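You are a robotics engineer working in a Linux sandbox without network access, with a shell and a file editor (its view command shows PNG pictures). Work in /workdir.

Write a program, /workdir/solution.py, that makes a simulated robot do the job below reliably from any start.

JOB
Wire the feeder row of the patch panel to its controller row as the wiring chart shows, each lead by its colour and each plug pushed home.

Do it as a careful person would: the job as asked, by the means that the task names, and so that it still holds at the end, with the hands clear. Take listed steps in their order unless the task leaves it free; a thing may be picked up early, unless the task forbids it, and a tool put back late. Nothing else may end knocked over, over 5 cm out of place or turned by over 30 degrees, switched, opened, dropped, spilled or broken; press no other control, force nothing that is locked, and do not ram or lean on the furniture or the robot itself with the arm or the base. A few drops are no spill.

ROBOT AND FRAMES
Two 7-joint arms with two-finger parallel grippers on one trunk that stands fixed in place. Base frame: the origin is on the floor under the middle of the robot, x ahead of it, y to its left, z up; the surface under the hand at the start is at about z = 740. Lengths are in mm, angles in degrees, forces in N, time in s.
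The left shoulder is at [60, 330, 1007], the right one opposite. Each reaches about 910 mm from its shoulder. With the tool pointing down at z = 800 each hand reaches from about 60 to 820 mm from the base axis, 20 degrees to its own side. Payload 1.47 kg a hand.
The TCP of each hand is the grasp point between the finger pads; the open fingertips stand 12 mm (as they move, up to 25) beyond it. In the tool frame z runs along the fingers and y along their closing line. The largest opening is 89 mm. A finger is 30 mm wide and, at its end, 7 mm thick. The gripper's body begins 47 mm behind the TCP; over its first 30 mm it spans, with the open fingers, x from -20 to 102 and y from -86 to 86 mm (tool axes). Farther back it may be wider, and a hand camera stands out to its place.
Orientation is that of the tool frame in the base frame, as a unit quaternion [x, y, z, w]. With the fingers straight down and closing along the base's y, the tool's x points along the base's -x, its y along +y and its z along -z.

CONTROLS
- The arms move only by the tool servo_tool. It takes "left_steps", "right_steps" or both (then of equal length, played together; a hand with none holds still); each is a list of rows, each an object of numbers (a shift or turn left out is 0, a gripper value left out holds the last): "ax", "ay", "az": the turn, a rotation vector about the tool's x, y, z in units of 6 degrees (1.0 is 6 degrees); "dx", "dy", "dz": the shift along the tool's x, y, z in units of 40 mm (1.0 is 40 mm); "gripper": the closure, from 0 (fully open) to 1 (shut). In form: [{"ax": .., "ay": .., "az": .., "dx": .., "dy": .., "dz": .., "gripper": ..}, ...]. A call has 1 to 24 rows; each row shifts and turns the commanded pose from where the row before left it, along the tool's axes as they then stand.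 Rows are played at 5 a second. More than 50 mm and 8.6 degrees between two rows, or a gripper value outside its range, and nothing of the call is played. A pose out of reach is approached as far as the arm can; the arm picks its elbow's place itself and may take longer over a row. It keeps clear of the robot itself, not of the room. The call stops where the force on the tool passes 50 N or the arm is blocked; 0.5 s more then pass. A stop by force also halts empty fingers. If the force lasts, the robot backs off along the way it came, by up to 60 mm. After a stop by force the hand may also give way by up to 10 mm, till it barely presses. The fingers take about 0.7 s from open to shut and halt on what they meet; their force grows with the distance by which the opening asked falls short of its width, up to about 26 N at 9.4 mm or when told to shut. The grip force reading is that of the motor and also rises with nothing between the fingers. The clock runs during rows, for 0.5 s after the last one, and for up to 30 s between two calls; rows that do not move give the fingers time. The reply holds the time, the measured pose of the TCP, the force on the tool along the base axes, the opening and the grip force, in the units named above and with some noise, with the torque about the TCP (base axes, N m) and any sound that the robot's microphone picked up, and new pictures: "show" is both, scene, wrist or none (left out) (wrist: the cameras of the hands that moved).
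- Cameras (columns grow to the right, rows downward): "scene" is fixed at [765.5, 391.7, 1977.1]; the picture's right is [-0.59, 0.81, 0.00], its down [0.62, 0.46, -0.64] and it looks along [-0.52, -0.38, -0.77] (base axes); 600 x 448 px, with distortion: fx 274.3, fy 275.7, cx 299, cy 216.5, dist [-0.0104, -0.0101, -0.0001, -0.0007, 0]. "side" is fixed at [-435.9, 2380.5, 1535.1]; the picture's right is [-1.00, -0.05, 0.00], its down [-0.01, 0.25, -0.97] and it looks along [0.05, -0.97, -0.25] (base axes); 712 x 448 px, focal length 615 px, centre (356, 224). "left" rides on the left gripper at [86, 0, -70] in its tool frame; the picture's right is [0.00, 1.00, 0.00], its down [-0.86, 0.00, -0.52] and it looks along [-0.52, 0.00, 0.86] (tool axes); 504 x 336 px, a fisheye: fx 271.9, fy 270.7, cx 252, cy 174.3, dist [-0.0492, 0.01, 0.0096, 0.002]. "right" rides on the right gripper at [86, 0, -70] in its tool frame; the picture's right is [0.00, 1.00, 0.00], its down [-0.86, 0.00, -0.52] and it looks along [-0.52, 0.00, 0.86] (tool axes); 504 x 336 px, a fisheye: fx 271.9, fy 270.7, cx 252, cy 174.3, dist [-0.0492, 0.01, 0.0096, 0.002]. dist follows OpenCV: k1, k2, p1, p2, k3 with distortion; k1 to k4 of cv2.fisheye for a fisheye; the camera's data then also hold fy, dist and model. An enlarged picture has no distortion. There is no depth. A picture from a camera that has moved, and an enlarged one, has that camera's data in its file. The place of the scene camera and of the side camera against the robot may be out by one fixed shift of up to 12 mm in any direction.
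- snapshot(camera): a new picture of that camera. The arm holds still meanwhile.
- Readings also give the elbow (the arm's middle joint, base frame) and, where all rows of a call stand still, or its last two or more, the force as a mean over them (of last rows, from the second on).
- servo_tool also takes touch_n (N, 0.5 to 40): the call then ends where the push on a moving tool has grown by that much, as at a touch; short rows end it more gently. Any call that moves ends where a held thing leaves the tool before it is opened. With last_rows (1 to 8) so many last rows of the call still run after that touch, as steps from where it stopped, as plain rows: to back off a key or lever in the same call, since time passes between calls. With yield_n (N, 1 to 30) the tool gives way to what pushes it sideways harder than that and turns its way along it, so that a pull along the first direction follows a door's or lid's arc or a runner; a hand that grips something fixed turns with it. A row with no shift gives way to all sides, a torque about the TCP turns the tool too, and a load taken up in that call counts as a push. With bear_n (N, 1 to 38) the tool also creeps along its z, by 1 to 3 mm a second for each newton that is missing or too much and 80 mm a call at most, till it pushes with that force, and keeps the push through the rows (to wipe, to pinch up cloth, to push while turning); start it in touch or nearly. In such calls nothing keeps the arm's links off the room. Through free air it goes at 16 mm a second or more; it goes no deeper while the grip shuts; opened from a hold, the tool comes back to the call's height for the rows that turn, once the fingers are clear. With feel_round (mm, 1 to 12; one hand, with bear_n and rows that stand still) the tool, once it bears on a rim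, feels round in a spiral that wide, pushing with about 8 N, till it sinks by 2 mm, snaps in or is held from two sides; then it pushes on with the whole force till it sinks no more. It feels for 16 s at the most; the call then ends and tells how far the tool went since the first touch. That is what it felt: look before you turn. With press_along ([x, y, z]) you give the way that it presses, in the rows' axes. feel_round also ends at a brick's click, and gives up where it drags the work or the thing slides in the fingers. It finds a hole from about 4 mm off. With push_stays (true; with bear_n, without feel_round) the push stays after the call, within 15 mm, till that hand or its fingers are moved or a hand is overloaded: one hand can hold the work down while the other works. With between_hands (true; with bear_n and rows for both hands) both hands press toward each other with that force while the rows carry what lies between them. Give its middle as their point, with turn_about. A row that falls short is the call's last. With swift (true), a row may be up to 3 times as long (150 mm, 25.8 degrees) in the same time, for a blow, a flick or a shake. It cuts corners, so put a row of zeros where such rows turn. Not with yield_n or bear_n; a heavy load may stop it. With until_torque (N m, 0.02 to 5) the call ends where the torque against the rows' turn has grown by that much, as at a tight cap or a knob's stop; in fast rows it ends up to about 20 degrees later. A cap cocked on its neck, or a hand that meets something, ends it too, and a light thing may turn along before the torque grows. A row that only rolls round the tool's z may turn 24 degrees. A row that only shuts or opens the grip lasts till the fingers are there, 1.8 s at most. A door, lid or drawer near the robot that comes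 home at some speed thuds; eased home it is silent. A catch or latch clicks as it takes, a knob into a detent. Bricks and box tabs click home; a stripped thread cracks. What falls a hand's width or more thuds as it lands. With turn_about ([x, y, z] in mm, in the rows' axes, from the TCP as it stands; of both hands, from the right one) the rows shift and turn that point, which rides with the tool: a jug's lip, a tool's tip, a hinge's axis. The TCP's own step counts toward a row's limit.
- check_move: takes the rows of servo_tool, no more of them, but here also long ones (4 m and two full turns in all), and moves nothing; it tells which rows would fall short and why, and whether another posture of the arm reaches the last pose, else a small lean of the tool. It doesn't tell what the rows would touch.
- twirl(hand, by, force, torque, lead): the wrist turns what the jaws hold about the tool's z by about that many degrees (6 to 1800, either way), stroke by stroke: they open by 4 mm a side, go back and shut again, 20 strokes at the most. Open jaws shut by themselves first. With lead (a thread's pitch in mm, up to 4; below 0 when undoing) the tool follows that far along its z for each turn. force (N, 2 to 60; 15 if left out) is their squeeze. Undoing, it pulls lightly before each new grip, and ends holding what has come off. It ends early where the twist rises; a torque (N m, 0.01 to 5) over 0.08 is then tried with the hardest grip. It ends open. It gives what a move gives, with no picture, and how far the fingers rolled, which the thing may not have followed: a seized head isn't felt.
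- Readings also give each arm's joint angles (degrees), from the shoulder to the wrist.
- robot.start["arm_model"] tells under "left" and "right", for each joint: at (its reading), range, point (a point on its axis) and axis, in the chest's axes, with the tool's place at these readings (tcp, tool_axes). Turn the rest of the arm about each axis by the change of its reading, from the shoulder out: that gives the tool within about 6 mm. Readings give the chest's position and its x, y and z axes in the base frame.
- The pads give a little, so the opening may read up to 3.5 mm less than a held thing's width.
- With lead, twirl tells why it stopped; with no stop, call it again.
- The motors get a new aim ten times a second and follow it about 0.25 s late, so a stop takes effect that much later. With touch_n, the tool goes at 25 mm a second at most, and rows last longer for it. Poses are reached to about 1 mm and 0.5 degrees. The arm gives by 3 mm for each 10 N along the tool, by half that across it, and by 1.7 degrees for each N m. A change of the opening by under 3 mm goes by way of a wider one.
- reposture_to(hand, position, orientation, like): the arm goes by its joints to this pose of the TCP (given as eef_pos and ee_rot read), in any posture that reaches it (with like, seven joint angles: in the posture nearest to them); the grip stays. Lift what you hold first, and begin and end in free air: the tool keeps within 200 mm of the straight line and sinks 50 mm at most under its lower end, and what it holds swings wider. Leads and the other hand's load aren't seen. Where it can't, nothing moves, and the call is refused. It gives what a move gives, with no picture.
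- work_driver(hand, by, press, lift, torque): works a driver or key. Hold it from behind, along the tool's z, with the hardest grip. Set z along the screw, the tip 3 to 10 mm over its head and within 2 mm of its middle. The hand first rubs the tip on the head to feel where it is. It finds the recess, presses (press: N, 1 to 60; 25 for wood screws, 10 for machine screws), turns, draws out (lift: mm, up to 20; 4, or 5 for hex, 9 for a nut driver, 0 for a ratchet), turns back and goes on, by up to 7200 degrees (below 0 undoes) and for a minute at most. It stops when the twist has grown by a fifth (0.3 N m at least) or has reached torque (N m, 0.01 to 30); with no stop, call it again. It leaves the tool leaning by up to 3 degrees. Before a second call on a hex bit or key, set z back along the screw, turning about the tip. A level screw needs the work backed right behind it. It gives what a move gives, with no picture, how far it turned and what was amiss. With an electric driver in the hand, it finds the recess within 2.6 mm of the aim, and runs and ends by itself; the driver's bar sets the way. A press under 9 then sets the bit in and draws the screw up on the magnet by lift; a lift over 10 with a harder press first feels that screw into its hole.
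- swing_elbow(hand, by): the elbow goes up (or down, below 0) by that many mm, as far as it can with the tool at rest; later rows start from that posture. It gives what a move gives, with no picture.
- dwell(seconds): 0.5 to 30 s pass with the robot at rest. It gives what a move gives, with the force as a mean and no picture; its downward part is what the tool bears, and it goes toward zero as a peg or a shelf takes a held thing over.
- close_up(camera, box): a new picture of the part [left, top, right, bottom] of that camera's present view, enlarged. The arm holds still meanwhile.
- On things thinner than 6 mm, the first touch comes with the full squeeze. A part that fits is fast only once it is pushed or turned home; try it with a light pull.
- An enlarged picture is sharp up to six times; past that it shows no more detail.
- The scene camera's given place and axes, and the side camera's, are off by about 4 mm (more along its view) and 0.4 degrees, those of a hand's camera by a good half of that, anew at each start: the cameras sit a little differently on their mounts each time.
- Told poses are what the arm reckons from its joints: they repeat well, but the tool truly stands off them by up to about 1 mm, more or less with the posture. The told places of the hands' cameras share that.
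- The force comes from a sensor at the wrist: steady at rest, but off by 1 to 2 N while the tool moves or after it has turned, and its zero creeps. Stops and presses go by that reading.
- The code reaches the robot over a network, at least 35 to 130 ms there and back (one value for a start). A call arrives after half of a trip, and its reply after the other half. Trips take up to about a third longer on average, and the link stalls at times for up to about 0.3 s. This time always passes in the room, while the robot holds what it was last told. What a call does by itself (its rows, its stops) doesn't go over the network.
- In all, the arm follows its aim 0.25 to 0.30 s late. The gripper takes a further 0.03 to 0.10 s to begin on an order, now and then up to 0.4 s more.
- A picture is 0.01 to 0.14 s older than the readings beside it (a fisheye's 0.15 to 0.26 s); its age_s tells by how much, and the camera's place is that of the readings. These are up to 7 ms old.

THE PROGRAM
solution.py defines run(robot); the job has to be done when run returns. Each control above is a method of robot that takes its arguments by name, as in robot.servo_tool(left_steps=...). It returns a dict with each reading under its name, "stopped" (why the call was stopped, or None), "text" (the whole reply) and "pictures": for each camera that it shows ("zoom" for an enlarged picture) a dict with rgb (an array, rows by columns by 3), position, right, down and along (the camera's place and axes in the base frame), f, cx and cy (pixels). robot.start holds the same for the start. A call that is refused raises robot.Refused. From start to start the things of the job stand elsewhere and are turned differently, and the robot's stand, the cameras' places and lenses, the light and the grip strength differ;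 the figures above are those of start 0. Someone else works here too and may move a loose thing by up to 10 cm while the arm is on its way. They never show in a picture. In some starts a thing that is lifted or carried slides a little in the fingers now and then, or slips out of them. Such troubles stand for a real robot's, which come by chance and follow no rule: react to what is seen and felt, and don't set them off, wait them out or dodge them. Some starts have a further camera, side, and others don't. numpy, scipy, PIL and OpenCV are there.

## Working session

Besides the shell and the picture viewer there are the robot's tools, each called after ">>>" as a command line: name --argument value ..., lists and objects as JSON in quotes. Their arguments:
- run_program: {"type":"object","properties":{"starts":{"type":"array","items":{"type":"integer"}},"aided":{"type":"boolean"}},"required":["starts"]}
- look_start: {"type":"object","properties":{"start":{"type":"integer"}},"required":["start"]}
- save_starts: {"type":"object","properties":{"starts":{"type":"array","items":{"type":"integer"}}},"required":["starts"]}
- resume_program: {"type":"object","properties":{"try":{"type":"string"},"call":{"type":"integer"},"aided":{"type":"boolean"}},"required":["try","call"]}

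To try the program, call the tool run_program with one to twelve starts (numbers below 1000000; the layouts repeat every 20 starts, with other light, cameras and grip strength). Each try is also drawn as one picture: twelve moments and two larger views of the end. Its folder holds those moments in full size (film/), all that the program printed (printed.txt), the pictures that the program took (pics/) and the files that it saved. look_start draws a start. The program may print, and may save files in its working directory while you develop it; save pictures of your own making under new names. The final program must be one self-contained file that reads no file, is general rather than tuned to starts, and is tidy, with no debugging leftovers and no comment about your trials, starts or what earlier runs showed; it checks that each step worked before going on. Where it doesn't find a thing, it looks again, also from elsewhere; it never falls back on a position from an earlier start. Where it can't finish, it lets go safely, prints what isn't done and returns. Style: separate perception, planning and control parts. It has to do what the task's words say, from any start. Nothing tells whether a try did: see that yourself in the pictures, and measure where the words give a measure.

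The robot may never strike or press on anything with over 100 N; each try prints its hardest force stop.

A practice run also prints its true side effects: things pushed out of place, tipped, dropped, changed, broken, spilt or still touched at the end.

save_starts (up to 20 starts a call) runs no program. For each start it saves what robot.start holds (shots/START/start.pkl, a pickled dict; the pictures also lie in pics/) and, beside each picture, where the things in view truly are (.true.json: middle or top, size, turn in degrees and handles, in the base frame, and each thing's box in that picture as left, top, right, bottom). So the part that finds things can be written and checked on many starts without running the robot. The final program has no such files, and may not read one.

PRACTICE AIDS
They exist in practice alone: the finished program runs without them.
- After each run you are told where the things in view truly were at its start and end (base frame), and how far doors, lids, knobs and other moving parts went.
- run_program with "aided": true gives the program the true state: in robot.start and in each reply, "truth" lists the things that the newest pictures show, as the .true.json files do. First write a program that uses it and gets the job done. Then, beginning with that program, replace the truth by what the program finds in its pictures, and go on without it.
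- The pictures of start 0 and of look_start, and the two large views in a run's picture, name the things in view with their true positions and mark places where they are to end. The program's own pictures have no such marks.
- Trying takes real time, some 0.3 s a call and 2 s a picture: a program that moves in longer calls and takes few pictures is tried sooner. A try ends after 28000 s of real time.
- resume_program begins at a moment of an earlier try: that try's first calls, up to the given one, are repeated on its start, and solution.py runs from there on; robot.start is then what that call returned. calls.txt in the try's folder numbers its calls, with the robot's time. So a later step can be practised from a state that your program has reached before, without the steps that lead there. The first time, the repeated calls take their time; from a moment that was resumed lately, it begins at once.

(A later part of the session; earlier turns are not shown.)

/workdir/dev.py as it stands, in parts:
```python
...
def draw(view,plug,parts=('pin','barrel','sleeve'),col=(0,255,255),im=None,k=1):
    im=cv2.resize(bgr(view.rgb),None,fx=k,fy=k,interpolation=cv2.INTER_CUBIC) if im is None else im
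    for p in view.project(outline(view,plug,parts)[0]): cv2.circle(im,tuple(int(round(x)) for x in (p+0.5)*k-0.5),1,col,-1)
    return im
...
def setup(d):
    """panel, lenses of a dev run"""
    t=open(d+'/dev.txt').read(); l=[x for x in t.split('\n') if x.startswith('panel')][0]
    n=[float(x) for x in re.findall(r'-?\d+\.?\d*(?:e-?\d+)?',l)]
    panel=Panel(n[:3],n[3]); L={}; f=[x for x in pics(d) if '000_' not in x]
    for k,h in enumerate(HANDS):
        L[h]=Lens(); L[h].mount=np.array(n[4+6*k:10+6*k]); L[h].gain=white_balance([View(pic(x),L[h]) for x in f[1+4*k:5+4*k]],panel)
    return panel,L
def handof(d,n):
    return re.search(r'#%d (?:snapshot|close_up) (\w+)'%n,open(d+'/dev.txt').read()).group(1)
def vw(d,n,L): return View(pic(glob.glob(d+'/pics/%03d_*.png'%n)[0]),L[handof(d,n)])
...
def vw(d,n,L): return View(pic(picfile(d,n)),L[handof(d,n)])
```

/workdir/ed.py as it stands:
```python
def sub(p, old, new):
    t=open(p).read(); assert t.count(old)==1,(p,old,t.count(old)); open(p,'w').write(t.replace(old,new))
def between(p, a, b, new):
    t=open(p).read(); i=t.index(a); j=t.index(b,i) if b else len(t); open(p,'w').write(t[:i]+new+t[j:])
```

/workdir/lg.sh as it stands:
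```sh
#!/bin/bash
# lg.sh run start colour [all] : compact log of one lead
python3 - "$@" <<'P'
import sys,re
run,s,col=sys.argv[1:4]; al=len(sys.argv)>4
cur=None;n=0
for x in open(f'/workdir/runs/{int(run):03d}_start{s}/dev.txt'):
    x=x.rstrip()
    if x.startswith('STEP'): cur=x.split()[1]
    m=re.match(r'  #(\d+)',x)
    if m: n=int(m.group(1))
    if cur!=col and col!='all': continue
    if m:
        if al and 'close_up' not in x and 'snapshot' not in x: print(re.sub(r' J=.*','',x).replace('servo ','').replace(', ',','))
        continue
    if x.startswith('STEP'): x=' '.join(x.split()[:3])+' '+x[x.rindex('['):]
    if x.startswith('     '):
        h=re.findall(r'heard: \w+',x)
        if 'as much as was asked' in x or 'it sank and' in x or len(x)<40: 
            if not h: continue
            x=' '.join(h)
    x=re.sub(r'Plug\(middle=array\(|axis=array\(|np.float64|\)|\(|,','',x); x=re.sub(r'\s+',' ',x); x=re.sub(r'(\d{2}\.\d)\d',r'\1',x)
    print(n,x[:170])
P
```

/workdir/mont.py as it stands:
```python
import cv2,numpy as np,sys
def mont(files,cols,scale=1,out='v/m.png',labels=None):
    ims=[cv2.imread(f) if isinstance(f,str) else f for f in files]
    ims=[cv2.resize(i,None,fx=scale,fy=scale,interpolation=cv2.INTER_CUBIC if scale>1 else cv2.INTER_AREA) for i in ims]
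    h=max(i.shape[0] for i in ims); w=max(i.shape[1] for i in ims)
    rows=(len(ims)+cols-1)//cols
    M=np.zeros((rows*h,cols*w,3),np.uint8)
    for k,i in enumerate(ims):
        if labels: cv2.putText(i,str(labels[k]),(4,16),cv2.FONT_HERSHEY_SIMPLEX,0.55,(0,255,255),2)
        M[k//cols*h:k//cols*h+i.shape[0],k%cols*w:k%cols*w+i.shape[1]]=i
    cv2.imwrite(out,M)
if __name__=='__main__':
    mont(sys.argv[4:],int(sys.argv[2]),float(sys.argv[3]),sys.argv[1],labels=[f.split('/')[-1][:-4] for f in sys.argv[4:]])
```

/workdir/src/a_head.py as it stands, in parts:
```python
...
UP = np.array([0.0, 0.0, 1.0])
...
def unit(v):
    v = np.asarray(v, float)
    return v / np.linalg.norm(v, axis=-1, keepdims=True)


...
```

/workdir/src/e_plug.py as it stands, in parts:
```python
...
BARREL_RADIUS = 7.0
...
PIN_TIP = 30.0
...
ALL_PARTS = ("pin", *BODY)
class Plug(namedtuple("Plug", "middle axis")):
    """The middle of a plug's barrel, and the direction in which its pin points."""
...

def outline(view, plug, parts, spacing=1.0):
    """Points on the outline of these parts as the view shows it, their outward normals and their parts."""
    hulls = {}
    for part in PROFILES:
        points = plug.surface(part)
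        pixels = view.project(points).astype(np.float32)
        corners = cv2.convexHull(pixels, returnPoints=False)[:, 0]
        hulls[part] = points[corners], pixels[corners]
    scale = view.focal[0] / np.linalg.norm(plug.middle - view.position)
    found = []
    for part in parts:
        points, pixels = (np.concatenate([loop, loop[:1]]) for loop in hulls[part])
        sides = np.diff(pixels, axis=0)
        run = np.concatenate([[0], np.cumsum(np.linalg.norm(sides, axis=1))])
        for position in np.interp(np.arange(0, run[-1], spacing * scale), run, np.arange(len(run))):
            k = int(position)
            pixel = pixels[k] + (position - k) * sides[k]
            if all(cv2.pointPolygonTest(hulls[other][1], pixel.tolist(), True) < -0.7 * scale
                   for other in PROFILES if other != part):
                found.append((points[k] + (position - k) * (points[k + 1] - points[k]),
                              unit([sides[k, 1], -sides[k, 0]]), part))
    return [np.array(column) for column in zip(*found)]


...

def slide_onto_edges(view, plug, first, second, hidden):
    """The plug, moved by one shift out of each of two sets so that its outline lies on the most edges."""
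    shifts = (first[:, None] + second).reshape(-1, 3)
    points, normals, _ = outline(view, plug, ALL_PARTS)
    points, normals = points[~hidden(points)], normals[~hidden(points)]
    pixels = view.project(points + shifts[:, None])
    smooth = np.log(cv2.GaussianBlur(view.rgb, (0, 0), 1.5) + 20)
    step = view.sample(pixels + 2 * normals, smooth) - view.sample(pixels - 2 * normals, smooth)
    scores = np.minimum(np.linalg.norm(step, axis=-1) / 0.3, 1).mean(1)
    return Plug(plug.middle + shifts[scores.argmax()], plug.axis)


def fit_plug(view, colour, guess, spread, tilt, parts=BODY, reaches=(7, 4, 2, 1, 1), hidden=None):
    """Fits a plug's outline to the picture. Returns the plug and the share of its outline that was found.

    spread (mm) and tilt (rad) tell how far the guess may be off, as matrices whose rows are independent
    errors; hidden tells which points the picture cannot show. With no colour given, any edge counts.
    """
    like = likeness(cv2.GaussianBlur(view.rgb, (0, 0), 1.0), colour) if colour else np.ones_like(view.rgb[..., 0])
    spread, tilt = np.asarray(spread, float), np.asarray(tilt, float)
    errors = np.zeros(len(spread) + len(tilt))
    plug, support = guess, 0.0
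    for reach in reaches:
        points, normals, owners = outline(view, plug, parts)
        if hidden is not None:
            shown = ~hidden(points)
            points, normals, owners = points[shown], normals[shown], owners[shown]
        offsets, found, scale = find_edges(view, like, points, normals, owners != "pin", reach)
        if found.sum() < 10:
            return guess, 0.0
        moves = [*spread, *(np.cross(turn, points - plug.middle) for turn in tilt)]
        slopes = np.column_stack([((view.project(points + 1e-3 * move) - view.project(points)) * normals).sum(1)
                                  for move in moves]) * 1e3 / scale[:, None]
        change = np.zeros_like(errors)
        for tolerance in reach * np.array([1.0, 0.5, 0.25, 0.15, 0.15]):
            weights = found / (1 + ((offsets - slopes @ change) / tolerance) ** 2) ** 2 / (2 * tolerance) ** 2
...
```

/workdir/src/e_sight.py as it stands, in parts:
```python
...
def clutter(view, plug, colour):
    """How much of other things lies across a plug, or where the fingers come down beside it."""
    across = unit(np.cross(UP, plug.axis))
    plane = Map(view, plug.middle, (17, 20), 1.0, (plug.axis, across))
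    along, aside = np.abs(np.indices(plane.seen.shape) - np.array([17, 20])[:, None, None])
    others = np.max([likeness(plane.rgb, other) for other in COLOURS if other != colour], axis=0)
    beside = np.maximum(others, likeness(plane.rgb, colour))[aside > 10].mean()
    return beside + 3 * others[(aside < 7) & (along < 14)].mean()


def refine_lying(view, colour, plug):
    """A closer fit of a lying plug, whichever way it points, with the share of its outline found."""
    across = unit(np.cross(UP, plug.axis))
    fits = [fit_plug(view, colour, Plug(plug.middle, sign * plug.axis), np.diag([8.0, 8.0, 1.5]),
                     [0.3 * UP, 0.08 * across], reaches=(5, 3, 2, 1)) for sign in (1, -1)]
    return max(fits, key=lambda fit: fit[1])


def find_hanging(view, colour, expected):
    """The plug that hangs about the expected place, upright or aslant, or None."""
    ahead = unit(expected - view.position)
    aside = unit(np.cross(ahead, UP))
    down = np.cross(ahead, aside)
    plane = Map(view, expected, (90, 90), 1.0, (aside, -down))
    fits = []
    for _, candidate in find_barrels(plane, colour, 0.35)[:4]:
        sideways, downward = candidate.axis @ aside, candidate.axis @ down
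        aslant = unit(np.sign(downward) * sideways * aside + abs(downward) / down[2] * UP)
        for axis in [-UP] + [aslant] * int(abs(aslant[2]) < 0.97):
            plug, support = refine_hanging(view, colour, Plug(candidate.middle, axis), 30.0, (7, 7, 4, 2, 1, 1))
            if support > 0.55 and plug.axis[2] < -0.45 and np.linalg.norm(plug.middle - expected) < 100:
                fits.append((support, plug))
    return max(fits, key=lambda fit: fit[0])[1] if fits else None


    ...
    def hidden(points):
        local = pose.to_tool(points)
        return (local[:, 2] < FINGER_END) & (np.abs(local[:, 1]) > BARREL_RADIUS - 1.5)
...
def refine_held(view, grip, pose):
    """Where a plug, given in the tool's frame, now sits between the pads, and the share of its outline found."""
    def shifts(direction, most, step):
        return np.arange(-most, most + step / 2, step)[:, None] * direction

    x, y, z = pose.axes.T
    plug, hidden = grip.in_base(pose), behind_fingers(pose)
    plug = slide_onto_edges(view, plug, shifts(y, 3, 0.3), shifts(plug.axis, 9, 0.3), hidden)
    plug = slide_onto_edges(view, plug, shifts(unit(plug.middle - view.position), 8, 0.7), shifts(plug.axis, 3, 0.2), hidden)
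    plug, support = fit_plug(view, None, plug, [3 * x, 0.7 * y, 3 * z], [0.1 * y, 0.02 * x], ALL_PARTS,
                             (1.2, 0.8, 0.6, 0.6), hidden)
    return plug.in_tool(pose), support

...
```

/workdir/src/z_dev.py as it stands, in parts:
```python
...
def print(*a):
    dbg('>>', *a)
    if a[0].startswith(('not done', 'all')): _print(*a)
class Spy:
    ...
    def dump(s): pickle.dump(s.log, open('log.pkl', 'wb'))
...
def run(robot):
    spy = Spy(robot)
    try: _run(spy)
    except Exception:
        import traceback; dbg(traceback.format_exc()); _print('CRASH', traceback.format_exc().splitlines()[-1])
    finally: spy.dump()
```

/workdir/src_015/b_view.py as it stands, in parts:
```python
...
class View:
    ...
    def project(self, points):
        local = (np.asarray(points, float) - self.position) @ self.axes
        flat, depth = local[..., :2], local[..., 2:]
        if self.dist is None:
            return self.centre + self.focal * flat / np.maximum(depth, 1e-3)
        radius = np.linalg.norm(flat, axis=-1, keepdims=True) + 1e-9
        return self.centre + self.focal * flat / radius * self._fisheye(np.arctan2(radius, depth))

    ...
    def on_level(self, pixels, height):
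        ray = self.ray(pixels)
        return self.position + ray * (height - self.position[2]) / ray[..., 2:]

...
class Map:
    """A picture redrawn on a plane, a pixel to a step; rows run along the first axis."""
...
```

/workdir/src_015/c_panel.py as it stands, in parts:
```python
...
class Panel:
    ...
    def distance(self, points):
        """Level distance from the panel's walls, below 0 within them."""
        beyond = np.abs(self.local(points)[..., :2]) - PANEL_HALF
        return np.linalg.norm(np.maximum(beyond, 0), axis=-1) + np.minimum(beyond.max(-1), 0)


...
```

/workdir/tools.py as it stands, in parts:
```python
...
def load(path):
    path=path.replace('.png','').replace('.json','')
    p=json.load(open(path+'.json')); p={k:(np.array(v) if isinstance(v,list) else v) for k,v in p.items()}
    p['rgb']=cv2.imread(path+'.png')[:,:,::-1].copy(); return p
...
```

View /workdir/v/a.png

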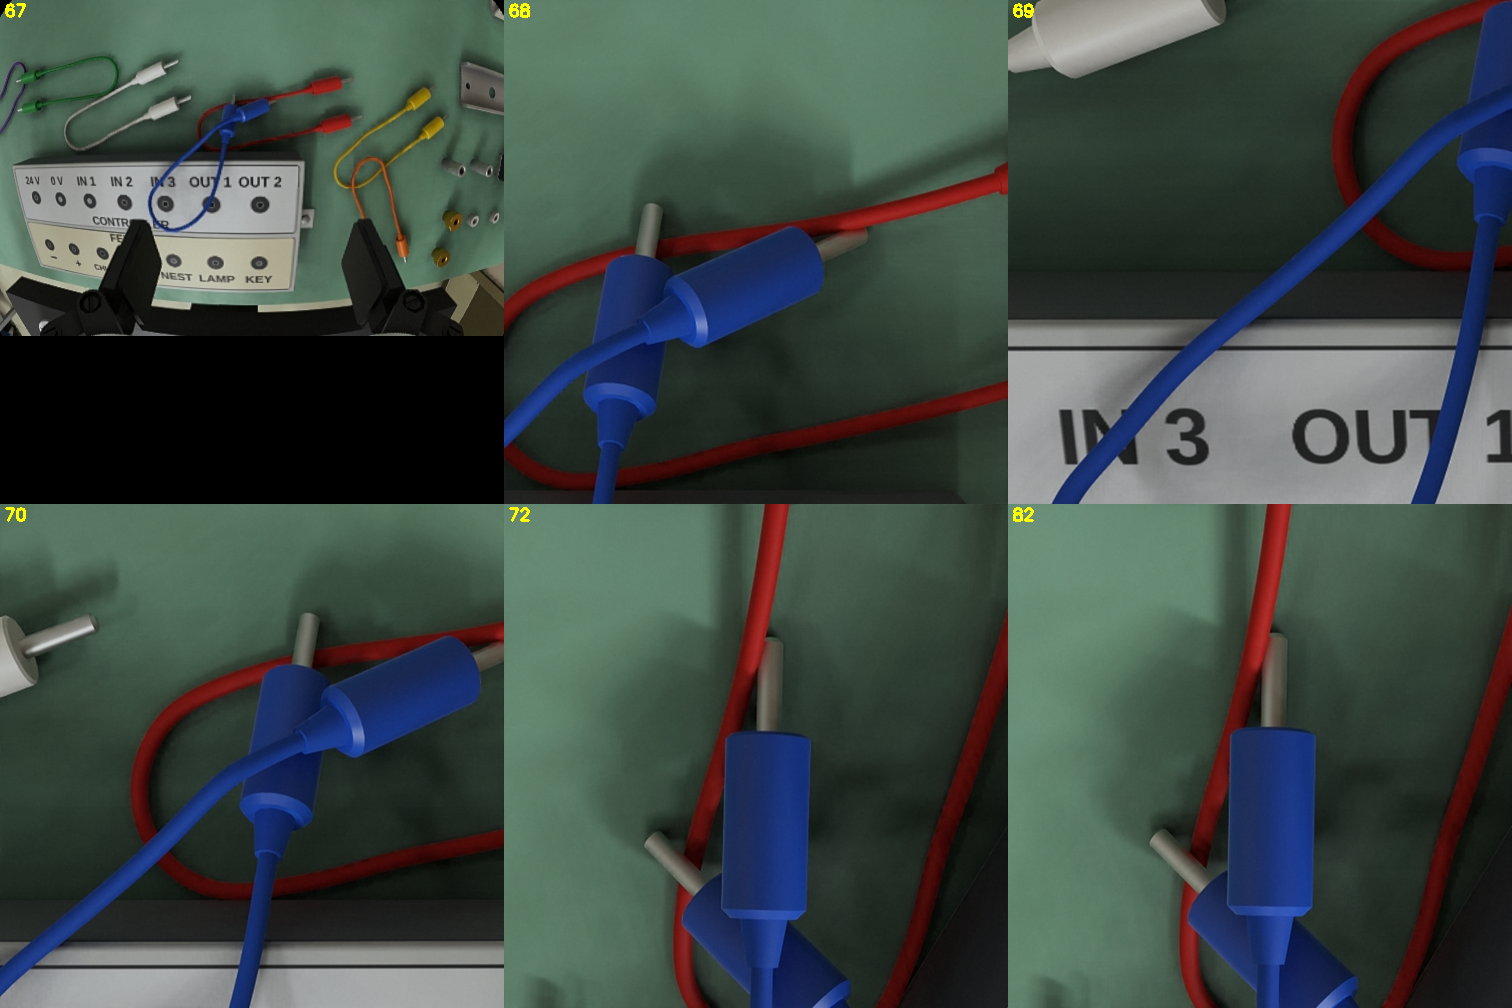

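```bash
cd /workdir && cp -r src src_016 && python3 - <<'P'
from ed import *
between('src/e_sight.py','def refine_lying','def find_hanging','''def refine_lying(view, colour, plug, level):
    """A closer fit of a plug that lies on this level, whichever way it points, with the share of its outline found.

    A cable that is draped over something can hold its plug tipped up on the pin.
    """
    ahead, ray = unit(plug.axis * [1, 1, 0]), unit(plug.middle - view.position)
    across = np.cross(UP, ahead)
    best = plug, 0.0
    for tip, depth_spread, tip_spread in ((0, 1.5, 0.08), (15, 6.0, 0.15), (35, 6.0, 0.15), (55, 6.0, 0.15)):
        sine, cosine = np.sin(np.radians(tip)), np.cos(np.radians(tip))
        middle = view.on_level(view.project(plug.middle), level + max(BARREL_RADIUS, PIN_TIP * sine + 2))
        fits = [fit_plug(view, colour, Plug(middle, sign * cosine * ahead - sine * UP),
                         [8 * ahead, 8 * across, depth_spread * ray], [0.3 * UP, tip_spread * across],
                         reaches=(5, 3, 2, 1)) for sign in (1, -1)]
        fit = max(fits, key=lambda fit: fit[1])
        if fit[1] > best[1] + 0.08:
            best = fit
        if best[1] > 0.9:
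            break
    return best


''')
sub('src/e_sight.py','''    across = unit(np.cross(UP, plug.axis))
    plane = Map(view, plug.middle, (17, 20)''','''    across = unit(np.cross(UP, plug.axis))
    plane = Map(view, plug.middle, (17, 20)''')
P
grep -n "def \|class " src/c_panel.py; sed -n 1,45p src/c_panel.py
```

```text
7:class Panel:
10:    def __init__(self, middle, yaw):
19:    def place(self, local):
22:    def local(self, points):
25:    def distance(self, points):
31:def find_panel(view):
55:def fit_socket(view, guess, search=6.0):
83:def sight_sockets(view, panel):
94:def calibrate(views, panel):
102:    def unpack(x):
105:    def residuals(x):


# --------------------------------------------------------------------------------------
# Perception: the panel
# --------------------------------------------------------------------------------------

class Panel:
    """The panel's top. Its first axis points away from the robot, its second to the left."""

    def __init__(self, middle, yaw):
        self.middle, self.yaw = np.asarray(middle, float), yaw
        self.axes = np.array([heading(yaw), heading(yaw + 90), UP])
        self.top = self.middle[2]
        self.table = self.top - PANEL_HEIGHT
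        rows, columns = np.indices((2, COLUMNS))
        self.sockets = self.place(np.stack(
            [(rows - 0.5) * ROW_GAP, ((COLUMNS - 1) / 2 - columns) * SOCKET_PITCH, 0 * rows], -1))

    def place(self, local):
        return self.middle + np.asarray(local, float) @ self.axes

    def local(self, points):
        return (np.asarray(points, float) - self.middle) @ self.axes.T

    def distance(self, points):
        """Level distance from the panel's walls, below 0 within them."""
        beyond = np.abs(self.local(points)[..., :2]) - PANEL_HALF
        return np.linalg.norm(np.maximum(beyond, 0), axis=-1) + np.minimum(beyond.max(-1), 0)


def find_panel(view):
    """The panel whose grid of sockets best explains the dark discs in the picture, or None."""
    height = TABLE_HEIGHT + PANEL_HEIGHT
    level = Map(view, (450, 0, height), (300, 450))
    grey = level.rgb.mean(-1)
    score = (1 - ring_mean(grey, 0, 7) / (ring_mean(grey, 11, 14) + 10)) * level.seen
    discs = level.place(peaks(score, 15, 0.3, 80))
    best, most = None, 10.0
    for first in discs:
        for second in discs:
            span = second - first
            gaps = round(np.linalg.norm(span) / SOCKET_PITCH)
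            if not 3 <= gaps < COLUMNS or abs(np.linalg.norm(span) / gaps - SOCKET_PITCH) > 3 \
                    or span[1] <= abs(span[0]):
                continue
```

```bash
cd /workdir && cat > t_lie.py <<'P'
import sys,time
from dev import *
from multiprocessing import Pool
def one(d):
    panel,L=setup(d); out=[]; n=0; col=None; seen=set()
    for x in open(d+'/dev.txt'):
        m=re.match(r'  #(\d+)',x)
        if m: n=int(m.group(1))
        if x.startswith('STEP'): col=x.split()[1]
        if x.startswith('confirm'):
            v=[float(a) for a in re.findall(r'-?\d+\.\d*(?:e-?\d+)?',x)]
            key=(col,round(v[0]/4),round(v[1]/4),handof(d,n),n>0 and round(v[6],1))
            if key in seen: continue
            seen.add(key)
            plug=Plug(np.array(v[:3]),unit(v[3:6])); view=vw(d,n,L); t=time.process_time()
            p,s=refine_lying(view,col,plug,panel.top if panel.distance(plug.middle)<0 else panel.table)
            out.append((d,n,col,v[6],s,p.middle-plug.middle,p.axis@plug.axis,p.middle[2],np.degrees(np.arcsin(-p.axis[2])),time.process_time()-t,p))
    return out
if __name__=='__main__':
    ds=sorted(sum([glob.glob(f'runs/{int(r):03d}_start*') for r in sys.argv[1:]],[]))
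    R=sum(Pool(8).map(one,ds),[])
    pickle.dump([r[:-1]+(tuple(r[-1]),) for r in R],open('lie.pkl','wb'))
    print(len(R),'mean time',np.mean([r[9] for r in R]))
    for r in R:
        if abs(r[4]-r[3])>0.1 or np.linalg.norm(r[5])>1.5 or abs(r[8])>6 or r[6]<0.9:
            print(r[0][5:],r[1],r[2],'%.2f->%.2f'%(r[3],r[4]),r[5].round(1),'dot %.2f z %.1f tip %.0f t %.2f'%r[6:10])
P
nproc; python3 t_lie.py 15 16
```

```text
2
518 mean time 0.08754757162162162
015_start21 310 green 0.17->0.34 [-8.3  4.8 19.7] dot 0.61 z 767.2 tip 52 t 0.25
015_start22 39 white 0.34->0.35 [ 0.1 -0.5 -0.2] dot -1.00 z 748.0 tip 1 t 0.30
015_start22 305 green 0.37->0.37 [-0.2 -0.8 -0.2] dot -1.00 z 747.8 tip 0 t 0.24
015_start23 168 green 0.22->0.26 [0.2 3.  0. ] dot -1.00 z 747.0 tip 0 t 0.23
015_start24 39 blue 0.13->0.26 [-4.5  8.3 19.4] dot 0.54 z 766.6 tip 57 t 0.27
015_start24 427 white 0.22->0.31 [ 9.8  5.8 11.6] dot -0.78 z 798.9 tip 38 t 0.18
015_start25 184 green 0.18->0.23 [-7.6  4.9 19.6] dot 0.60 z 767.4 tip 52 t 0.21
015_start25 479 white 0.24->0.52 [ 9.8 -5.2 13.5] dot 0.81 z 801.4 tip 37 t 0.24
015_start26 174 green 0.36->0.37 [-0.5  1.2 -0. ] dot -1.00 z 747.0 tip 0 t 0.24
015_start26 430 white 0.39->0.49 [ 10.4 -10.   12. ] dot -0.85 z 799.3 tip 31 t 0.25
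015_start27 39 blue 0.16->0.24 [-2.9  0.3 -0. ] dot -1.00 z 747.3 tip -0 t 0.26
015_start27 166 green 0.19->0.30 [-5.1  5.1 19.6] dot -0.59 z 766.8 tip 54 t 0.27
015_start27 435 white 0.21->0.31 [ 13.4 -14.4  19.5] dot 0.49 z 806.9 tip 60 t 0.22
015_start28 166 green 0.28->0.38 [ 5.7  3.7 19.9] dot 0.59 z 767.5 tip 51 t 0.24
015_start28 448 white 0.12->0.19 [ 7.9 -5.7 12.4] dot -0.82 z 800.1 tip 34 t 0.23
015_start29 189 green 0.30->0.27 [-0.4 -0.4  0.1] dot -1.00 z 748.0 tip -0 t 0.21
015_start29 944 white 0.39->0.40 [1.  0.4 0.1] dot -1.00 z 788.0 tip 1 t 0.23
015_start30 171 green 0.50->0.68 [3.2 5.2 1.8] dot 0.98 z 750.8 tip 13 t 0.21
015_start30 172 green 0.49->0.65 [ 4.2  4.5 -0.2] dot 0.98 z 747.6 tip 13 t 0.21
015_start30 185 green 0.43->0.59 [1.8 2.8 0.8] dot -1.00 z 749.2 tip 1 t 0.23
015_start30 201 green 0.58->0.60 [ 3.   3.2 -0.1] dot 1.00 z 747.8 tip -0 t 0.21
015_start30 203 green 0.71->0.97 [ 1.7  1.8 -0.1] dot -1.00 z 747.8 tip -1 t 0.05
015_start35 164 green 0.63->0.99 [ 2.1  2.4 -0.5] dot 1.00 z 747.7 tip -3 t 0.06
015_start35 165 green 0.47->0.61 [2.7 4.7 0.3] dot 1.00 z 749.0 tip 1 t 0.21
015_start35 166 green 0.18->0.38 [ 1.1 -0.2  0.1] dot 0.99 z 747.7 tip -0 t 0.16
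015_start35 463 white 0.20->0.42 [-3.2  0.1 -0.2] dot -0.99 z 787.6 tip 0 t 0.19
016_start31 438 white 0.22->0.46 [12.6 -2.7 12.4] dot 0.82 z 799.9 tip 35 t 0.26
016_start32 39 white 0.31->0.32 [-1.  -0.8  0. ] dot -1.00 z 746.9 tip 0 t 0.22
016_start32 314 green 0.16->0.28 [-5.6  6.7 19.7] dot -0.59 z 766.6 tip 54 t 0.23
016_start33 56 white 0.46->0.58 [ 3.8 -1.3  0.3] dot -1.00 z 748.7 tip 1 t 0.19
016_start33 58 white 0.83->0.93 [ 0.7 -1.5  2.2] dot 0.97 z 752.7 tip 16 t 0.10
016_start34 68 blue 0.77->1.00 [0.7 0.5 4.2] dot 0.93 z 753.0 tip 22 t 0.10
016_start34 69 blue 0.81->1.00 [ 0.2 -0.1  4.1] dot 0.92 z 752.3 tip 23 t 0.09
016_start34 72 blue 0.59->0.99 [3.  0.8 6.8] dot 0.93 z 756.2 tip 21 t 0.08
016_start34 258 green 0.27->0.33 [ 0.3  2.5 -0.1] dot 1.00 z 747.5 tip -0 t 0.17
016_start34 659 white 0.17->0.27 [13.8 10.  19.6] dot 0.52 z 807.1 tip 59 t 0.26
016_start36 39 white 0.14->0.16 [ 2.1  1.6 -0.1] dot -0.98 z 746.8 tip 0 t 0.21
016_start36 56 white 0.65->0.98 [ 1.4 -0.9  7. ] dot 0.94 z 754.6 tip 19 t 0.10
016_start36 57 white 0.63->0.98 [ 2.1 -2.1  8. ] dot 0.94 z 755.4 tip 17 t 0.10
016_start36 58 white 0.37->0.36 [-0.  -0.7  0. ] dot -1.00 z 747.0 tip -1 t 0.20
016_start36 62 white 0.53->0.96 [3.8 0.1 8.8] dot 0.93 z 756.9 tip 18 t 0.09
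016_start36 68 white 0.63->0.98 [ 1.5 -1.4  7.2] dot 0.94 z 754.8 tip 18 t 0.09
016_start36 70 white 0.36->0.39 [ 0.  -2.  -0.2] dot 1.00 z 746.9 tip 2 t 0.20
016_start36 72 white 0.49->0.95 [3.4 1.6 8. ] dot 0.93 z 756.1 tip 20 t 0.11
016_start36 92 white 0.35->0.38 [-0.1 -1.7  0.2] dot 1.00 z 747.0 tip 1 t 0.28
016_start36 102 white 0.37->0.39 [-0.   0.4  0.1] dot -1.00 z 747.0 tip -1 t 0.23
016_start36 124 white 0.39->0.39 [0.  2.1 0.1] dot -1.00 z 747.0 tip -2 t 0.27
016_start36 129 white 0.51->0.98 [-1.2  0.3  8. ] dot 0.86 z 755.7 tip 29 t 0.11
016_start36 138 white 0.14->0.37 [1.2 0.2 0.1] dot -0.99 z 747.0 tip -1 t 0.27
016_start36 164 white 0.53->0.98 [3.  1.3 7.7] dot 0.93 z 756.1 tip 19 t 0.13
016_start36 196 white 0.30->0.41 [ 0.3  2.1 -0. ] dot -1.00 z 746.9 tip -1 t 0.24
016_start36 220 white 0.14->0.36 [ 1.2 -1.6 -0.1] dot -0.99 z 746.8 tip -0 t 0.21
016_start36 232 white 0.65->0.99 [ 2.6 -0.7  6.7] dot -0.95 z 754.5 tip 17 t 0.11
016_start36 238 white 0.57->0.96 [3.1 1.3 7.5] dot 0.94 z 755.9 tip 19 t 0.10
016_start36 248 white 0.52->0.99 [3.9 0.1 9. ] dot 0.95 z 757.1 tip 18 t 0.11
016_start36 266 white 0.13->0.38 [ 1.1 -3.4 -0.1] dot -0.99 z 746.9 tip 1 t 0.26
016_start36 289 white 0.65->0.97 [ 2.4 -2.4  8.5] dot 0.94 z 755.9 tip 17 t 0.12
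016_start36 290 white 0.18->0.41 [ 1.4 -2.1 -0.1] dot -0.99 z 746.9 tip 0 t 0.26
016_start36 324 white 0.15->0.40 [ 0.5 -0.2  0.1] dot 1.00 z 746.9 tip 2 t 0.26
016_start36 336 white 0.24->0.38 [ 0.3  0.9 -0.1] dot -1.00 z 746.8 tip 1 t 0.27
016_start36 353 white 0.53->1.00 [-1.1 -0.3  7.6] dot 0.88 z 755.6 tip 27 t 0.12
016_start37 175 green 0.22->0.25 [ 0.   3.5 -0.1] dot 1.00 z 747.8 tip 1 t 0.22
016_start38 70 blue 0.26->0.23 [-1.8  2.5  0.1] dot 1.00 z 748.6 tip -1 t 0.27
016_start38 296 green 0.12->0.38 [-1.  -1.6  0.1] dot -0.98 z 748.6 tip 0 t 0.24
016_start38 651 white 0.24->0.47 [-0.3 -1.3  3.2] dot -0.96 z 791.9 tip 15 t 0.24
016_start39 39 white 0.32->0.32 [-0.1  1.1 -0. ] dot -1.00 z 747.4 tip 0 t 0.28
016_start39 105 purple 0.07->0.31 [-2.   5.7 12. ] dot -0.83 z 759.4 tip 32 t 0.22
016_start43 68 blue 0.59->0.96 [0.2 0.4 7.6] dot 0.89 z 756.5 tip 28 t 0.12
016_start43 70 blue 0.25->0.38 [ 6.3 -1.7 19.3] dot -0.52 z 767.2 tip 58 t 0.23
016_start43 72 blue 0.49->0.91 [ 2.3 -4.4  9.3] dot -0.94 z 758.8 tip 19 t 0.10
016_start43 80 blue 0.27->0.51 [ 6.  -1.5 13.2] dot -0.81 z 761.2 tip 36 t 0.24
016_start43 90 blue 0.23->0.39 [ 4.  -0.9 12.6] dot -0.83 z 760.7 tip 33 t 0.22
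016_start43 94 blue 0.52->0.94 [ 2.1 -3.6  9.6] dot 0.94 z 758.9 tip 20 t 0.12
016_start43 102 blue 0.25->0.21 [ 1.7 -0.9  0.1] dot 1.00 z 748.1 tip 0 t 0.18
016_start43 104 blue 0.48->1.00 [-0.5  1.8  9.7] dot 0.86 z 758.8 tip 31 t 0.15
016_start43 176 blue 0.27->0.43 [ 6.9 -1.8 18.8] dot -0.55 z 766.7 tip 56 t 0.17
016_start43 180 blue 0.48->0.98 [0.2 0.2 9.7] dot -0.85 z 758.7 tip 31 t 0.13
016_start43 240 blue 0.65->0.99 [0.2 0.3 7.6] dot 0.89 z 756.5 tip 28 t 0.08
016_start43 491 green 0.00->0.33 [-5.3  5.   3.2] dot -0.96 z 751.3 tip 17 t 0.18
016_start43 817 white 0.19->0.40 [ 3.7 -3.   3. ] dot 0.97 z 791.1 tip 13 t 0.19
016_start45 172 green 0.16->0.39 [-3.8  7.4 19.7] dot 0.58 z 767.2 tip 54 t 0.22
016_start45 237 orange 0.26->0.27 [-1.3 -0.8 -0.2] dot -1.00 z 747.4 tip 0 t 0.22
016_start49 171 green 0.22->0.27 [ 1.1  1.5 -0. ] dot -1.00 z 748.3 tip -0 t 0.23
016_start49 451 white 0.28->0.45 [21.3  2.8 21.6] dot 0.57 z 809.9 tip 55 t 0.21
```

```bash
cd /workdir && cat > t_lie2.py <<'P'
from dev import *
R=pickle.load(open('lie.pkl','rb'))
want=[('015_start30',171),('015_start30',172),('015_start30',185),('015_start30',201),('015_start35',164),('015_start35',165),('016_start33',56),('016_start43',72)]
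ims=[];lab=[]
for d,n in want:
    r=[r for r in R if r[0].endswith(d) and r[1]==n][0]
    panel,L=setup('runs/'+d); v=vw('runs/'+d,n,L)
    ims.append(draw(v,Plug(*r[-1]))); lab.append(f'{d[-2:]} {n} {r[4]:.2f}')
mont(ims,4,0.9,'v/a.png',lab)
P
python3 t_lie2.py; ./lg.sh 15 30 green | head -30
```

```text
168 STEP green set []
168 candidate green 1.0 [574.7 272.3 747.8] [0.5 0.87 0. ]
171 confirm [570.4 264.0 749.0] [-0.51 -0.86 -0.02] 0.5 0.31
172 confirm [554.3 275.0 747.7] [-0.68 -0.73 -0. ] 0.49 0.31
180 candidate green 0.62 [560.7 244.3 747.8] [0.38 0.92 0. ]
185 confirm [570.2 263.7 748.4] [0.53 0.85 0.01] 0.43 0.32
186 confirm [556.4 277.4 747.4] [ 0.68 0.73 -0. ] 0.47 0.35
187 confirm [561.4 237.5 747.8] [0.45 0.89 0.01] 0.31 0.0
195 candidate green 0.62 [565.7 255.3 747.8] [0.61 0.79 0. ]
200 confirm [570.1 263.9 748.9 ] [-0.51 -0.86 -0.01] 0.52 0.31
201 confirm [555.9 277.1 747.9] [-0.68 -0.73 -0. ] 0.58 0.34
201 pick left -1.0 [555.9 277.1 747.9] [-0.68 -0.73 -0. ] [0.86 0.78]
203 confirm [561.1 282.1 747.9] [-0.68 -0.73 0.01] 0.71 0.43
215 >> green lead: something lies in the fingers' way
218 STEP green set []
218 candidate green 0.62 [565.7 255.3 747.8] [0.61 0.79 0. ]
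221 confirm [562.1 283.4 747.4] [0.68 0.73 0.02] 0.98 0.17
222 confirm [578.7 266.2 748.7] [0.52 0.85 0.03] 0.94 0.18
222 pick left 1.0 [562.1 283.4 747.4] [0.68 0.73 0.02] [-0.05 0.16 0.75 0.88]
224 confirm [563.0 283.6 748.1] [0.68 0.73 0.03] 0.97 0.18
231 STEP green set ['left']
235 hanging [592.2 3.17 814.5 ] [-0.09 -0.02 -1. ]
236  zoom [591.4 -2. 819.8] [-0.09 0. -1. ] 1.0
238  zoom [591.6 -1.65 819.4] [-0.09 0. -1. ] 1.0
240  near [591.3 -3.31 822.2] [-0.08 0.02 -1. ] 0.91
243 held right [ 5.16 -0.78 22.4 ] 35.7 tip [22.6 -1.19 46.7] 0.96
243 STEP green set ['left']
247 hanging [573.7 -16.2 814.1] [ 0.03 0.06 -1. ]
248  zoom [574.9 -9.95 819.9] [ 0.04 0.02 -1. ] 0.95
250  zoom [574.9 -9.26 820.5] [ 0.04 0.01 -1. ] 1.0
```

View /workdir/v/a.png

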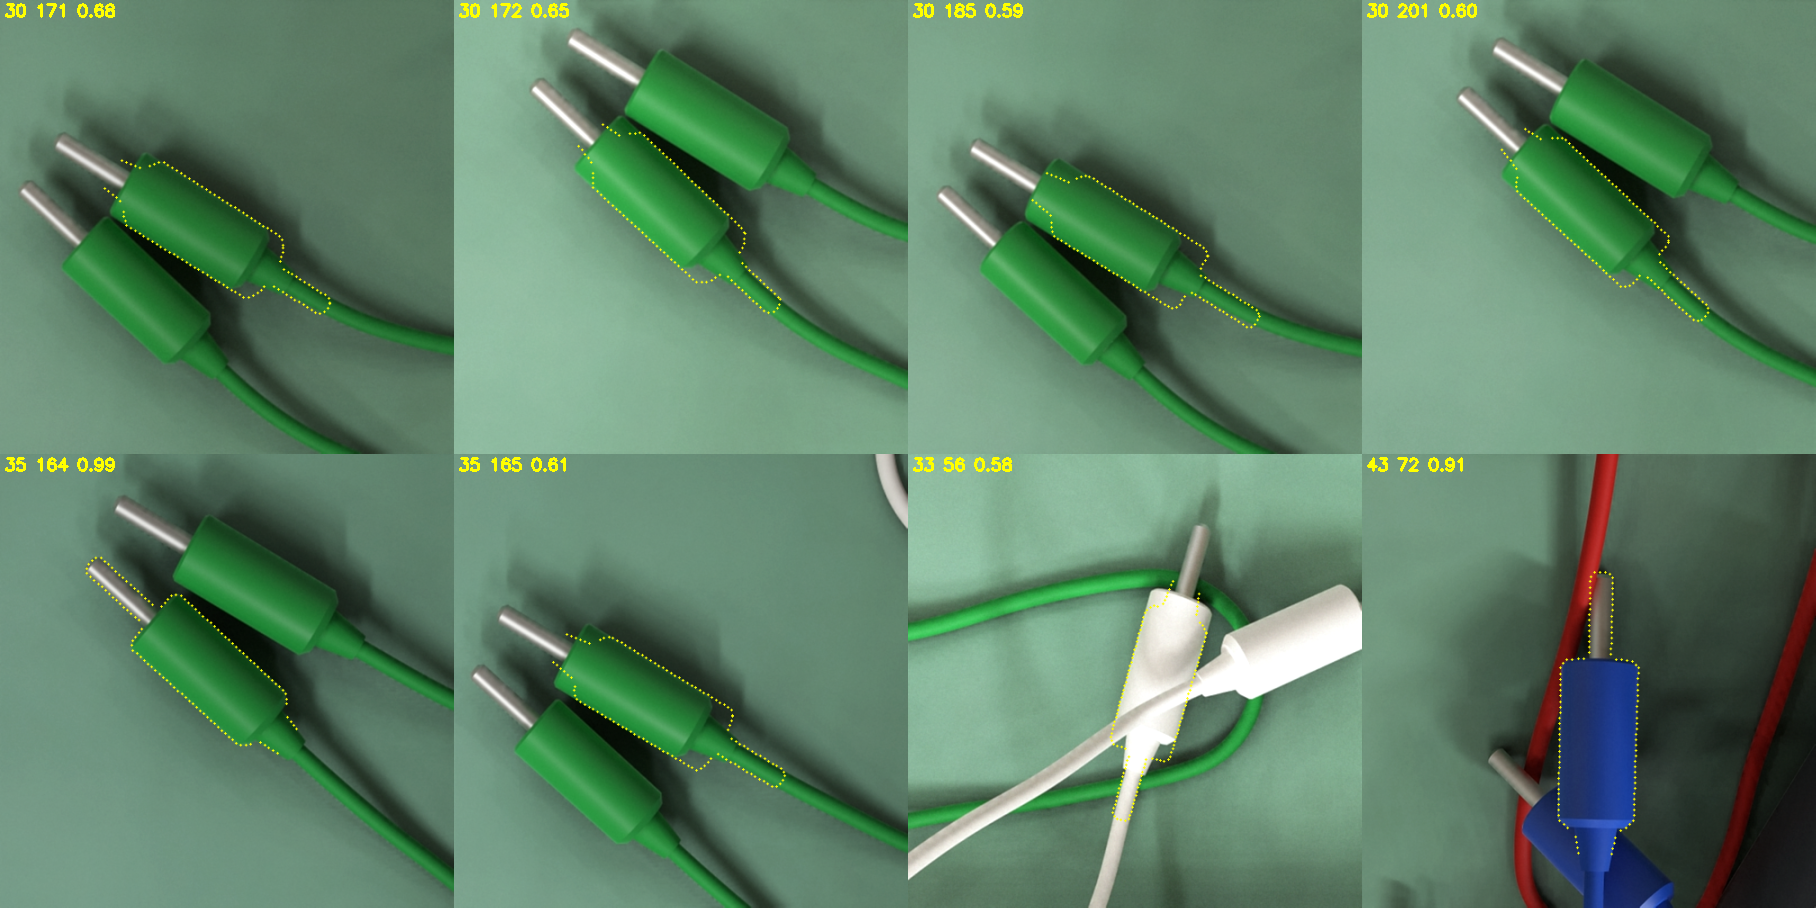

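```bash
cd /workdir && python3 - <<'P'
from ed import *
between('src/e_sight.py','def refine_lying','def find_hanging','''def refine_lying(view, colour, plug, level):
    """A closer fit of a plug that lies on this level, whichever way it points, with the share of its outline found.

    A cable that is draped over something can hold its plug tipped up on the pin.
    """
    ahead, ray = unit(plug.axis * [1, 1, 0]), unit(plug.middle - view.position)
    across = np.cross(UP, ahead)
    best = plug, 0.0
    for tip, depth_spread, tip_spread in ((0, 1.5, 0.08), (15, 5.0, 0.15), (35, 5.0, 0.15), (55, 5.0, 0.15)):
        sine, cosine = np.sin(np.radians(tip)), np.cos(np.radians(tip))
        middle = view.on_level(view.project(plug.middle), level + max(BARREL_RADIUS, PIN_TIP * sine + 2))
        errors = [8 * ahead, 8 * across, depth_spread * ray], [0.3 * UP, tip_spread * across]
        fits = []
        for sign in (1, -1):
            rough, _ = fit_plug(view, colour, Plug(middle, sign * cosine * ahead - sine * UP), *errors, reaches=(5, 3))
            rough = slide_onto_edges(view, rough, shifts(ahead, 14, 0.4), shifts(across, 0.6, 0.3))
            fits.append(fit_plug(view, colour, rough, *errors, reaches=(3, 2, 1)))
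        fit = max(fits, key=lambda fit: fit[1])
        if fit[1] > best[1] + 0.08:
            best = fit
        if best[1] > 0.9:
            break
    return best


''')
sub('src/e_sight.py','''    def shifts(direction, most, step):
        return np.arange(-most, most + step / 2, step)[:, None] * direction

''','')
sub('src/e_plug.py','''def slide_onto_edges(view, plug, first, second, hidden):
    """The plug, moved by one shift out of each of two sets so that its outline lies on the most edges."""
    shifts = (first[:, None] + second).reshape(-1, 3)
    points, normals, _ = outline(view, plug, ALL_PARTS)
    points, normals = points[~hidden(points)], normals[~hidden(points)]
    pixels = view.project(points + shifts[:, None])
''','''def shifts(direction, most, step):
    return np.arange(-most, most + step / 2, step)[:, None] * direction


def slide_onto_edges(view, plug, first, second, hidden=None):
    """The plug, moved by one shift out of each of two sets so that its outline lies on the most edges."""
    moves = (first[:, None] + second).reshape(-1, 3)
    points, normals, _ = outline(view, plug, ALL_PARTS, hidden)
    pixels = view.project(points + moves[:, None])
''')
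sub('src/e_plug.py','Plug(plug.middle + shifts[scores.argmax()], plug.axis)','Plug(plug.middle + moves[scores.argmax()], plug.axis)')
sub('src/e_plug.py','''def outline(view, plug, parts, spacing=1.0):
    """Points on the outline of these parts as the view shows it, their outward normals and their parts."""
''','''def outline(view, plug, parts, hidden=None):
    """Points on the outline of these parts as the view shows it, their outward normals and their parts.

    hidden tells which points the picture cannot show.
    """
''')
sub('src/e_plug.py','np.arange(0, run[-1], spacing * scale)','np.arange(0, run[-1], scale)')
sub('src/e_plug.py','''    return [np.array(column) for column in zip(*found)]
''','''    points, normals, owners = (np.array(column) for column in zip(*found))
    shown = np.ones(len(points), bool) if hidden is None else ~hidden(points)
    return points[shown], normals[shown], owners[shown]
''')
sub('src/e_plug.py','''        points, normals, owners = outline(view, plug, parts)
        if hidden is not None:
            shown = ~hidden(points)
            points, normals, owners = points[shown], normals[shown], owners[shown]
''','''        points, normals, owners = outline(view, plug, parts, hidden)
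''')
sub('src/e_plug.py','''    errors; hidden tells which points the picture cannot show. With no colour given, any edge counts.''','''    errors. With no colour given, any edge counts.''')
P
grep -n "shifts" src/*.py; python3 t_lie.py 15 16 | awk '{split($4,a,"->"); if (NR==1 || a[2]>0.5 || a[1]>0.5) print}'
```

```text
src/e_plug.py:127:def shifts(direction, most, step):
src/e_sight.py:44:            rough = slide_onto_edges(view, rough, shifts(ahead, 14, 0.4), shifts(across, 0.6, 0.3))
src/e_sight.py:88:    plug = slide_onto_edges(view, plug, shifts(y, 3, 0.3), shifts(plug.axis, 9, 0.3), hidden)
src/e_sight.py:89:    plug = slide_onto_edges(view, plug, shifts(unit(plug.middle - view.position), 8, 0.7), shifts(plug.axis, 3, 0.2), hidden)
src/f_plan.py:82:        shifts = [pose.shifted(by * inward) for by in range(0, 300, 10)]
src/f_plan.py:83:        return next((shift for shift in shifts if self.spare_reach(hand, shift) > 25), pose)
518 mean time 0.16042359834942083
015_start30 171 green 0.50->1.00 [ 5.4  9.  -0. ] dot -1.00 z 749.0 tip -3 t 0.13
015_start30 172 green 0.49->0.95 [ 8.   8.6 -0.3] dot -1.00 z 747.5 tip 1 t 0.11
015_start30 185 green 0.43->0.99 [5.6 9.1 0.3] dot 1.00 z 748.8 tip -2 t 0.14
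015_start30 201 green 0.58->0.95 [ 6.1  6.6 -0.4] dot -1.00 z 747.5 tip -1 t 0.15
015_start30 203 green 0.71->0.97 [ 1.7  1.8 -0.1] dot -1.00 z 747.9 tip -1 t 0.11
015_start35 164 green 0.63->0.99 [ 2.1  2.4 -0.6] dot 1.00 z 747.6 tip 0 t 0.09
015_start35 165 green 0.47->0.99 [5.6 9.7 0. ] dot -1.00 z 748.8 tip -3 t 0.13
016_start33 56 white 0.46->0.89 [ 8.6 -3.   0.2] dot 1.00 z 748.6 tip -0 t 0.51
016_start33 58 white 0.83->0.95 [ 0.7 -1.6  2.2] dot 0.98 z 752.7 tip 15 t 0.25
016_start34 68 blue 0.77->1.00 [0.8 0.5 4.7] dot 0.92 z 753.5 tip 24 t 0.27
016_start34 69 blue 0.81->1.00 [ 0.2 -0.1  4.6] dot 0.92 z 752.8 tip 24 t 0.23
016_start34 72 blue 0.59->1.00 [3.4 0.9 7.5] dot 0.93 z 757.0 tip 22 t 0.19
016_start34 258 green 0.27->0.97 [ 2.5 18.8 -0.7] dot 1.00 z 746.8 tip -1 t 0.12
016_start36 56 white 0.65->0.96 [ 1.5 -1.1  8. ] dot 0.92 z 755.6 tip 22 t 0.18
016_start36 57 white 0.63->0.99 [ 2.2 -2.3  8.4] dot 0.92 z 755.9 tip 20 t 0.18
016_start36 62 white 0.53->0.96 [3.9 0.1 9.1] dot 0.93 z 757.2 tip 20 t 0.24
016_start36 68 white 0.63->0.96 [ 1.6 -1.5  8.1] dot 0.92 z 755.7 tip 21 t 0.23
016_start36 72 white 0.49->0.95 [3.5 1.6 8.2] dot 0.93 z 756.3 tip 21 t 0.20
016_start36 129 white 0.51->0.98 [-1.4  0.3  8.5] dot 0.86 z 756.2 tip 29 t 0.16
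016_start36 164 white 0.53->0.98 [3.2 1.4 7.9] dot 0.93 z 756.3 tip 20 t 0.16
016_start36 232 white 0.65->0.98 [ 2.8 -0.9  7.7] dot -0.92 z 755.5 tip 22 t 0.20
016_start36 238 white 0.57->0.98 [3.2 1.4 7.6] dot 0.94 z 756.1 tip 20 t 0.16
016_start36 248 white 0.52->0.98 [4.2 0.2 9.3] dot 0.94 z 757.5 tip 20 t 0.18
016_start36 289 white 0.65->0.99 [ 2.3 -2.4  8.6] dot 0.92 z 756.1 tip 21 t 0.15
016_start36 353 white 0.53->1.00 [-1.2 -0.3  7.7] dot 0.88 z 755.7 tip 27 t 0.14
016_start38 69 blue 0.92->0.99 [-0.1 -0.   0.2] dot 1.00 z 749.0 tip 9 t 0.09
016_start43 68 blue 0.59->0.99 [0.3 0.2 9. ] dot 0.86 z 757.9 tip 31 t 0.23
016_start43 70 blue 0.25->0.76 [16.6 -3.4 13.6] dot 0.79 z 761.5 tip 38 t 0.48
016_start43 72 blue 0.49->0.91 [ 2.4 -4.5  9.5] dot -0.94 z 759.0 tip 19 t 0.23
016_start43 80 blue 0.27->0.77 [13.2 -2.9 13.7] dot 0.79 z 761.7 tip 38 t 0.49
016_start43 90 blue 0.23->0.75 [14.2 -3.  13.5] dot 0.79 z 761.6 tip 38 t 0.39
016_start43 94 blue 0.52->0.93 [ 2.2 -3.7  9.8] dot 0.93 z 759.1 tip 21 t 0.23
016_start43 102 blue 0.25->0.51 [14.8 -6.8 13.1] dot -0.78 z 761.1 tip 37 t 0.30
016_start43 104 blue 0.48->1.00 [-0.5  1.8  9.6] dot 0.86 z 758.7 tip 31 t 0.29
016_start43 176 blue 0.27->0.80 [16.7 -3.5 13.6] dot 0.79 z 761.6 tip 38 t 0.33
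016_start43 180 blue 0.48->1.00 [0.3 0.1 9.5] dot -0.85 z 758.6 tip 31 t 0.20
016_start43 240 blue 0.65->1.00 [0.4 0.2 9. ] dot 0.87 z 757.9 tip 31 t 0.16
```

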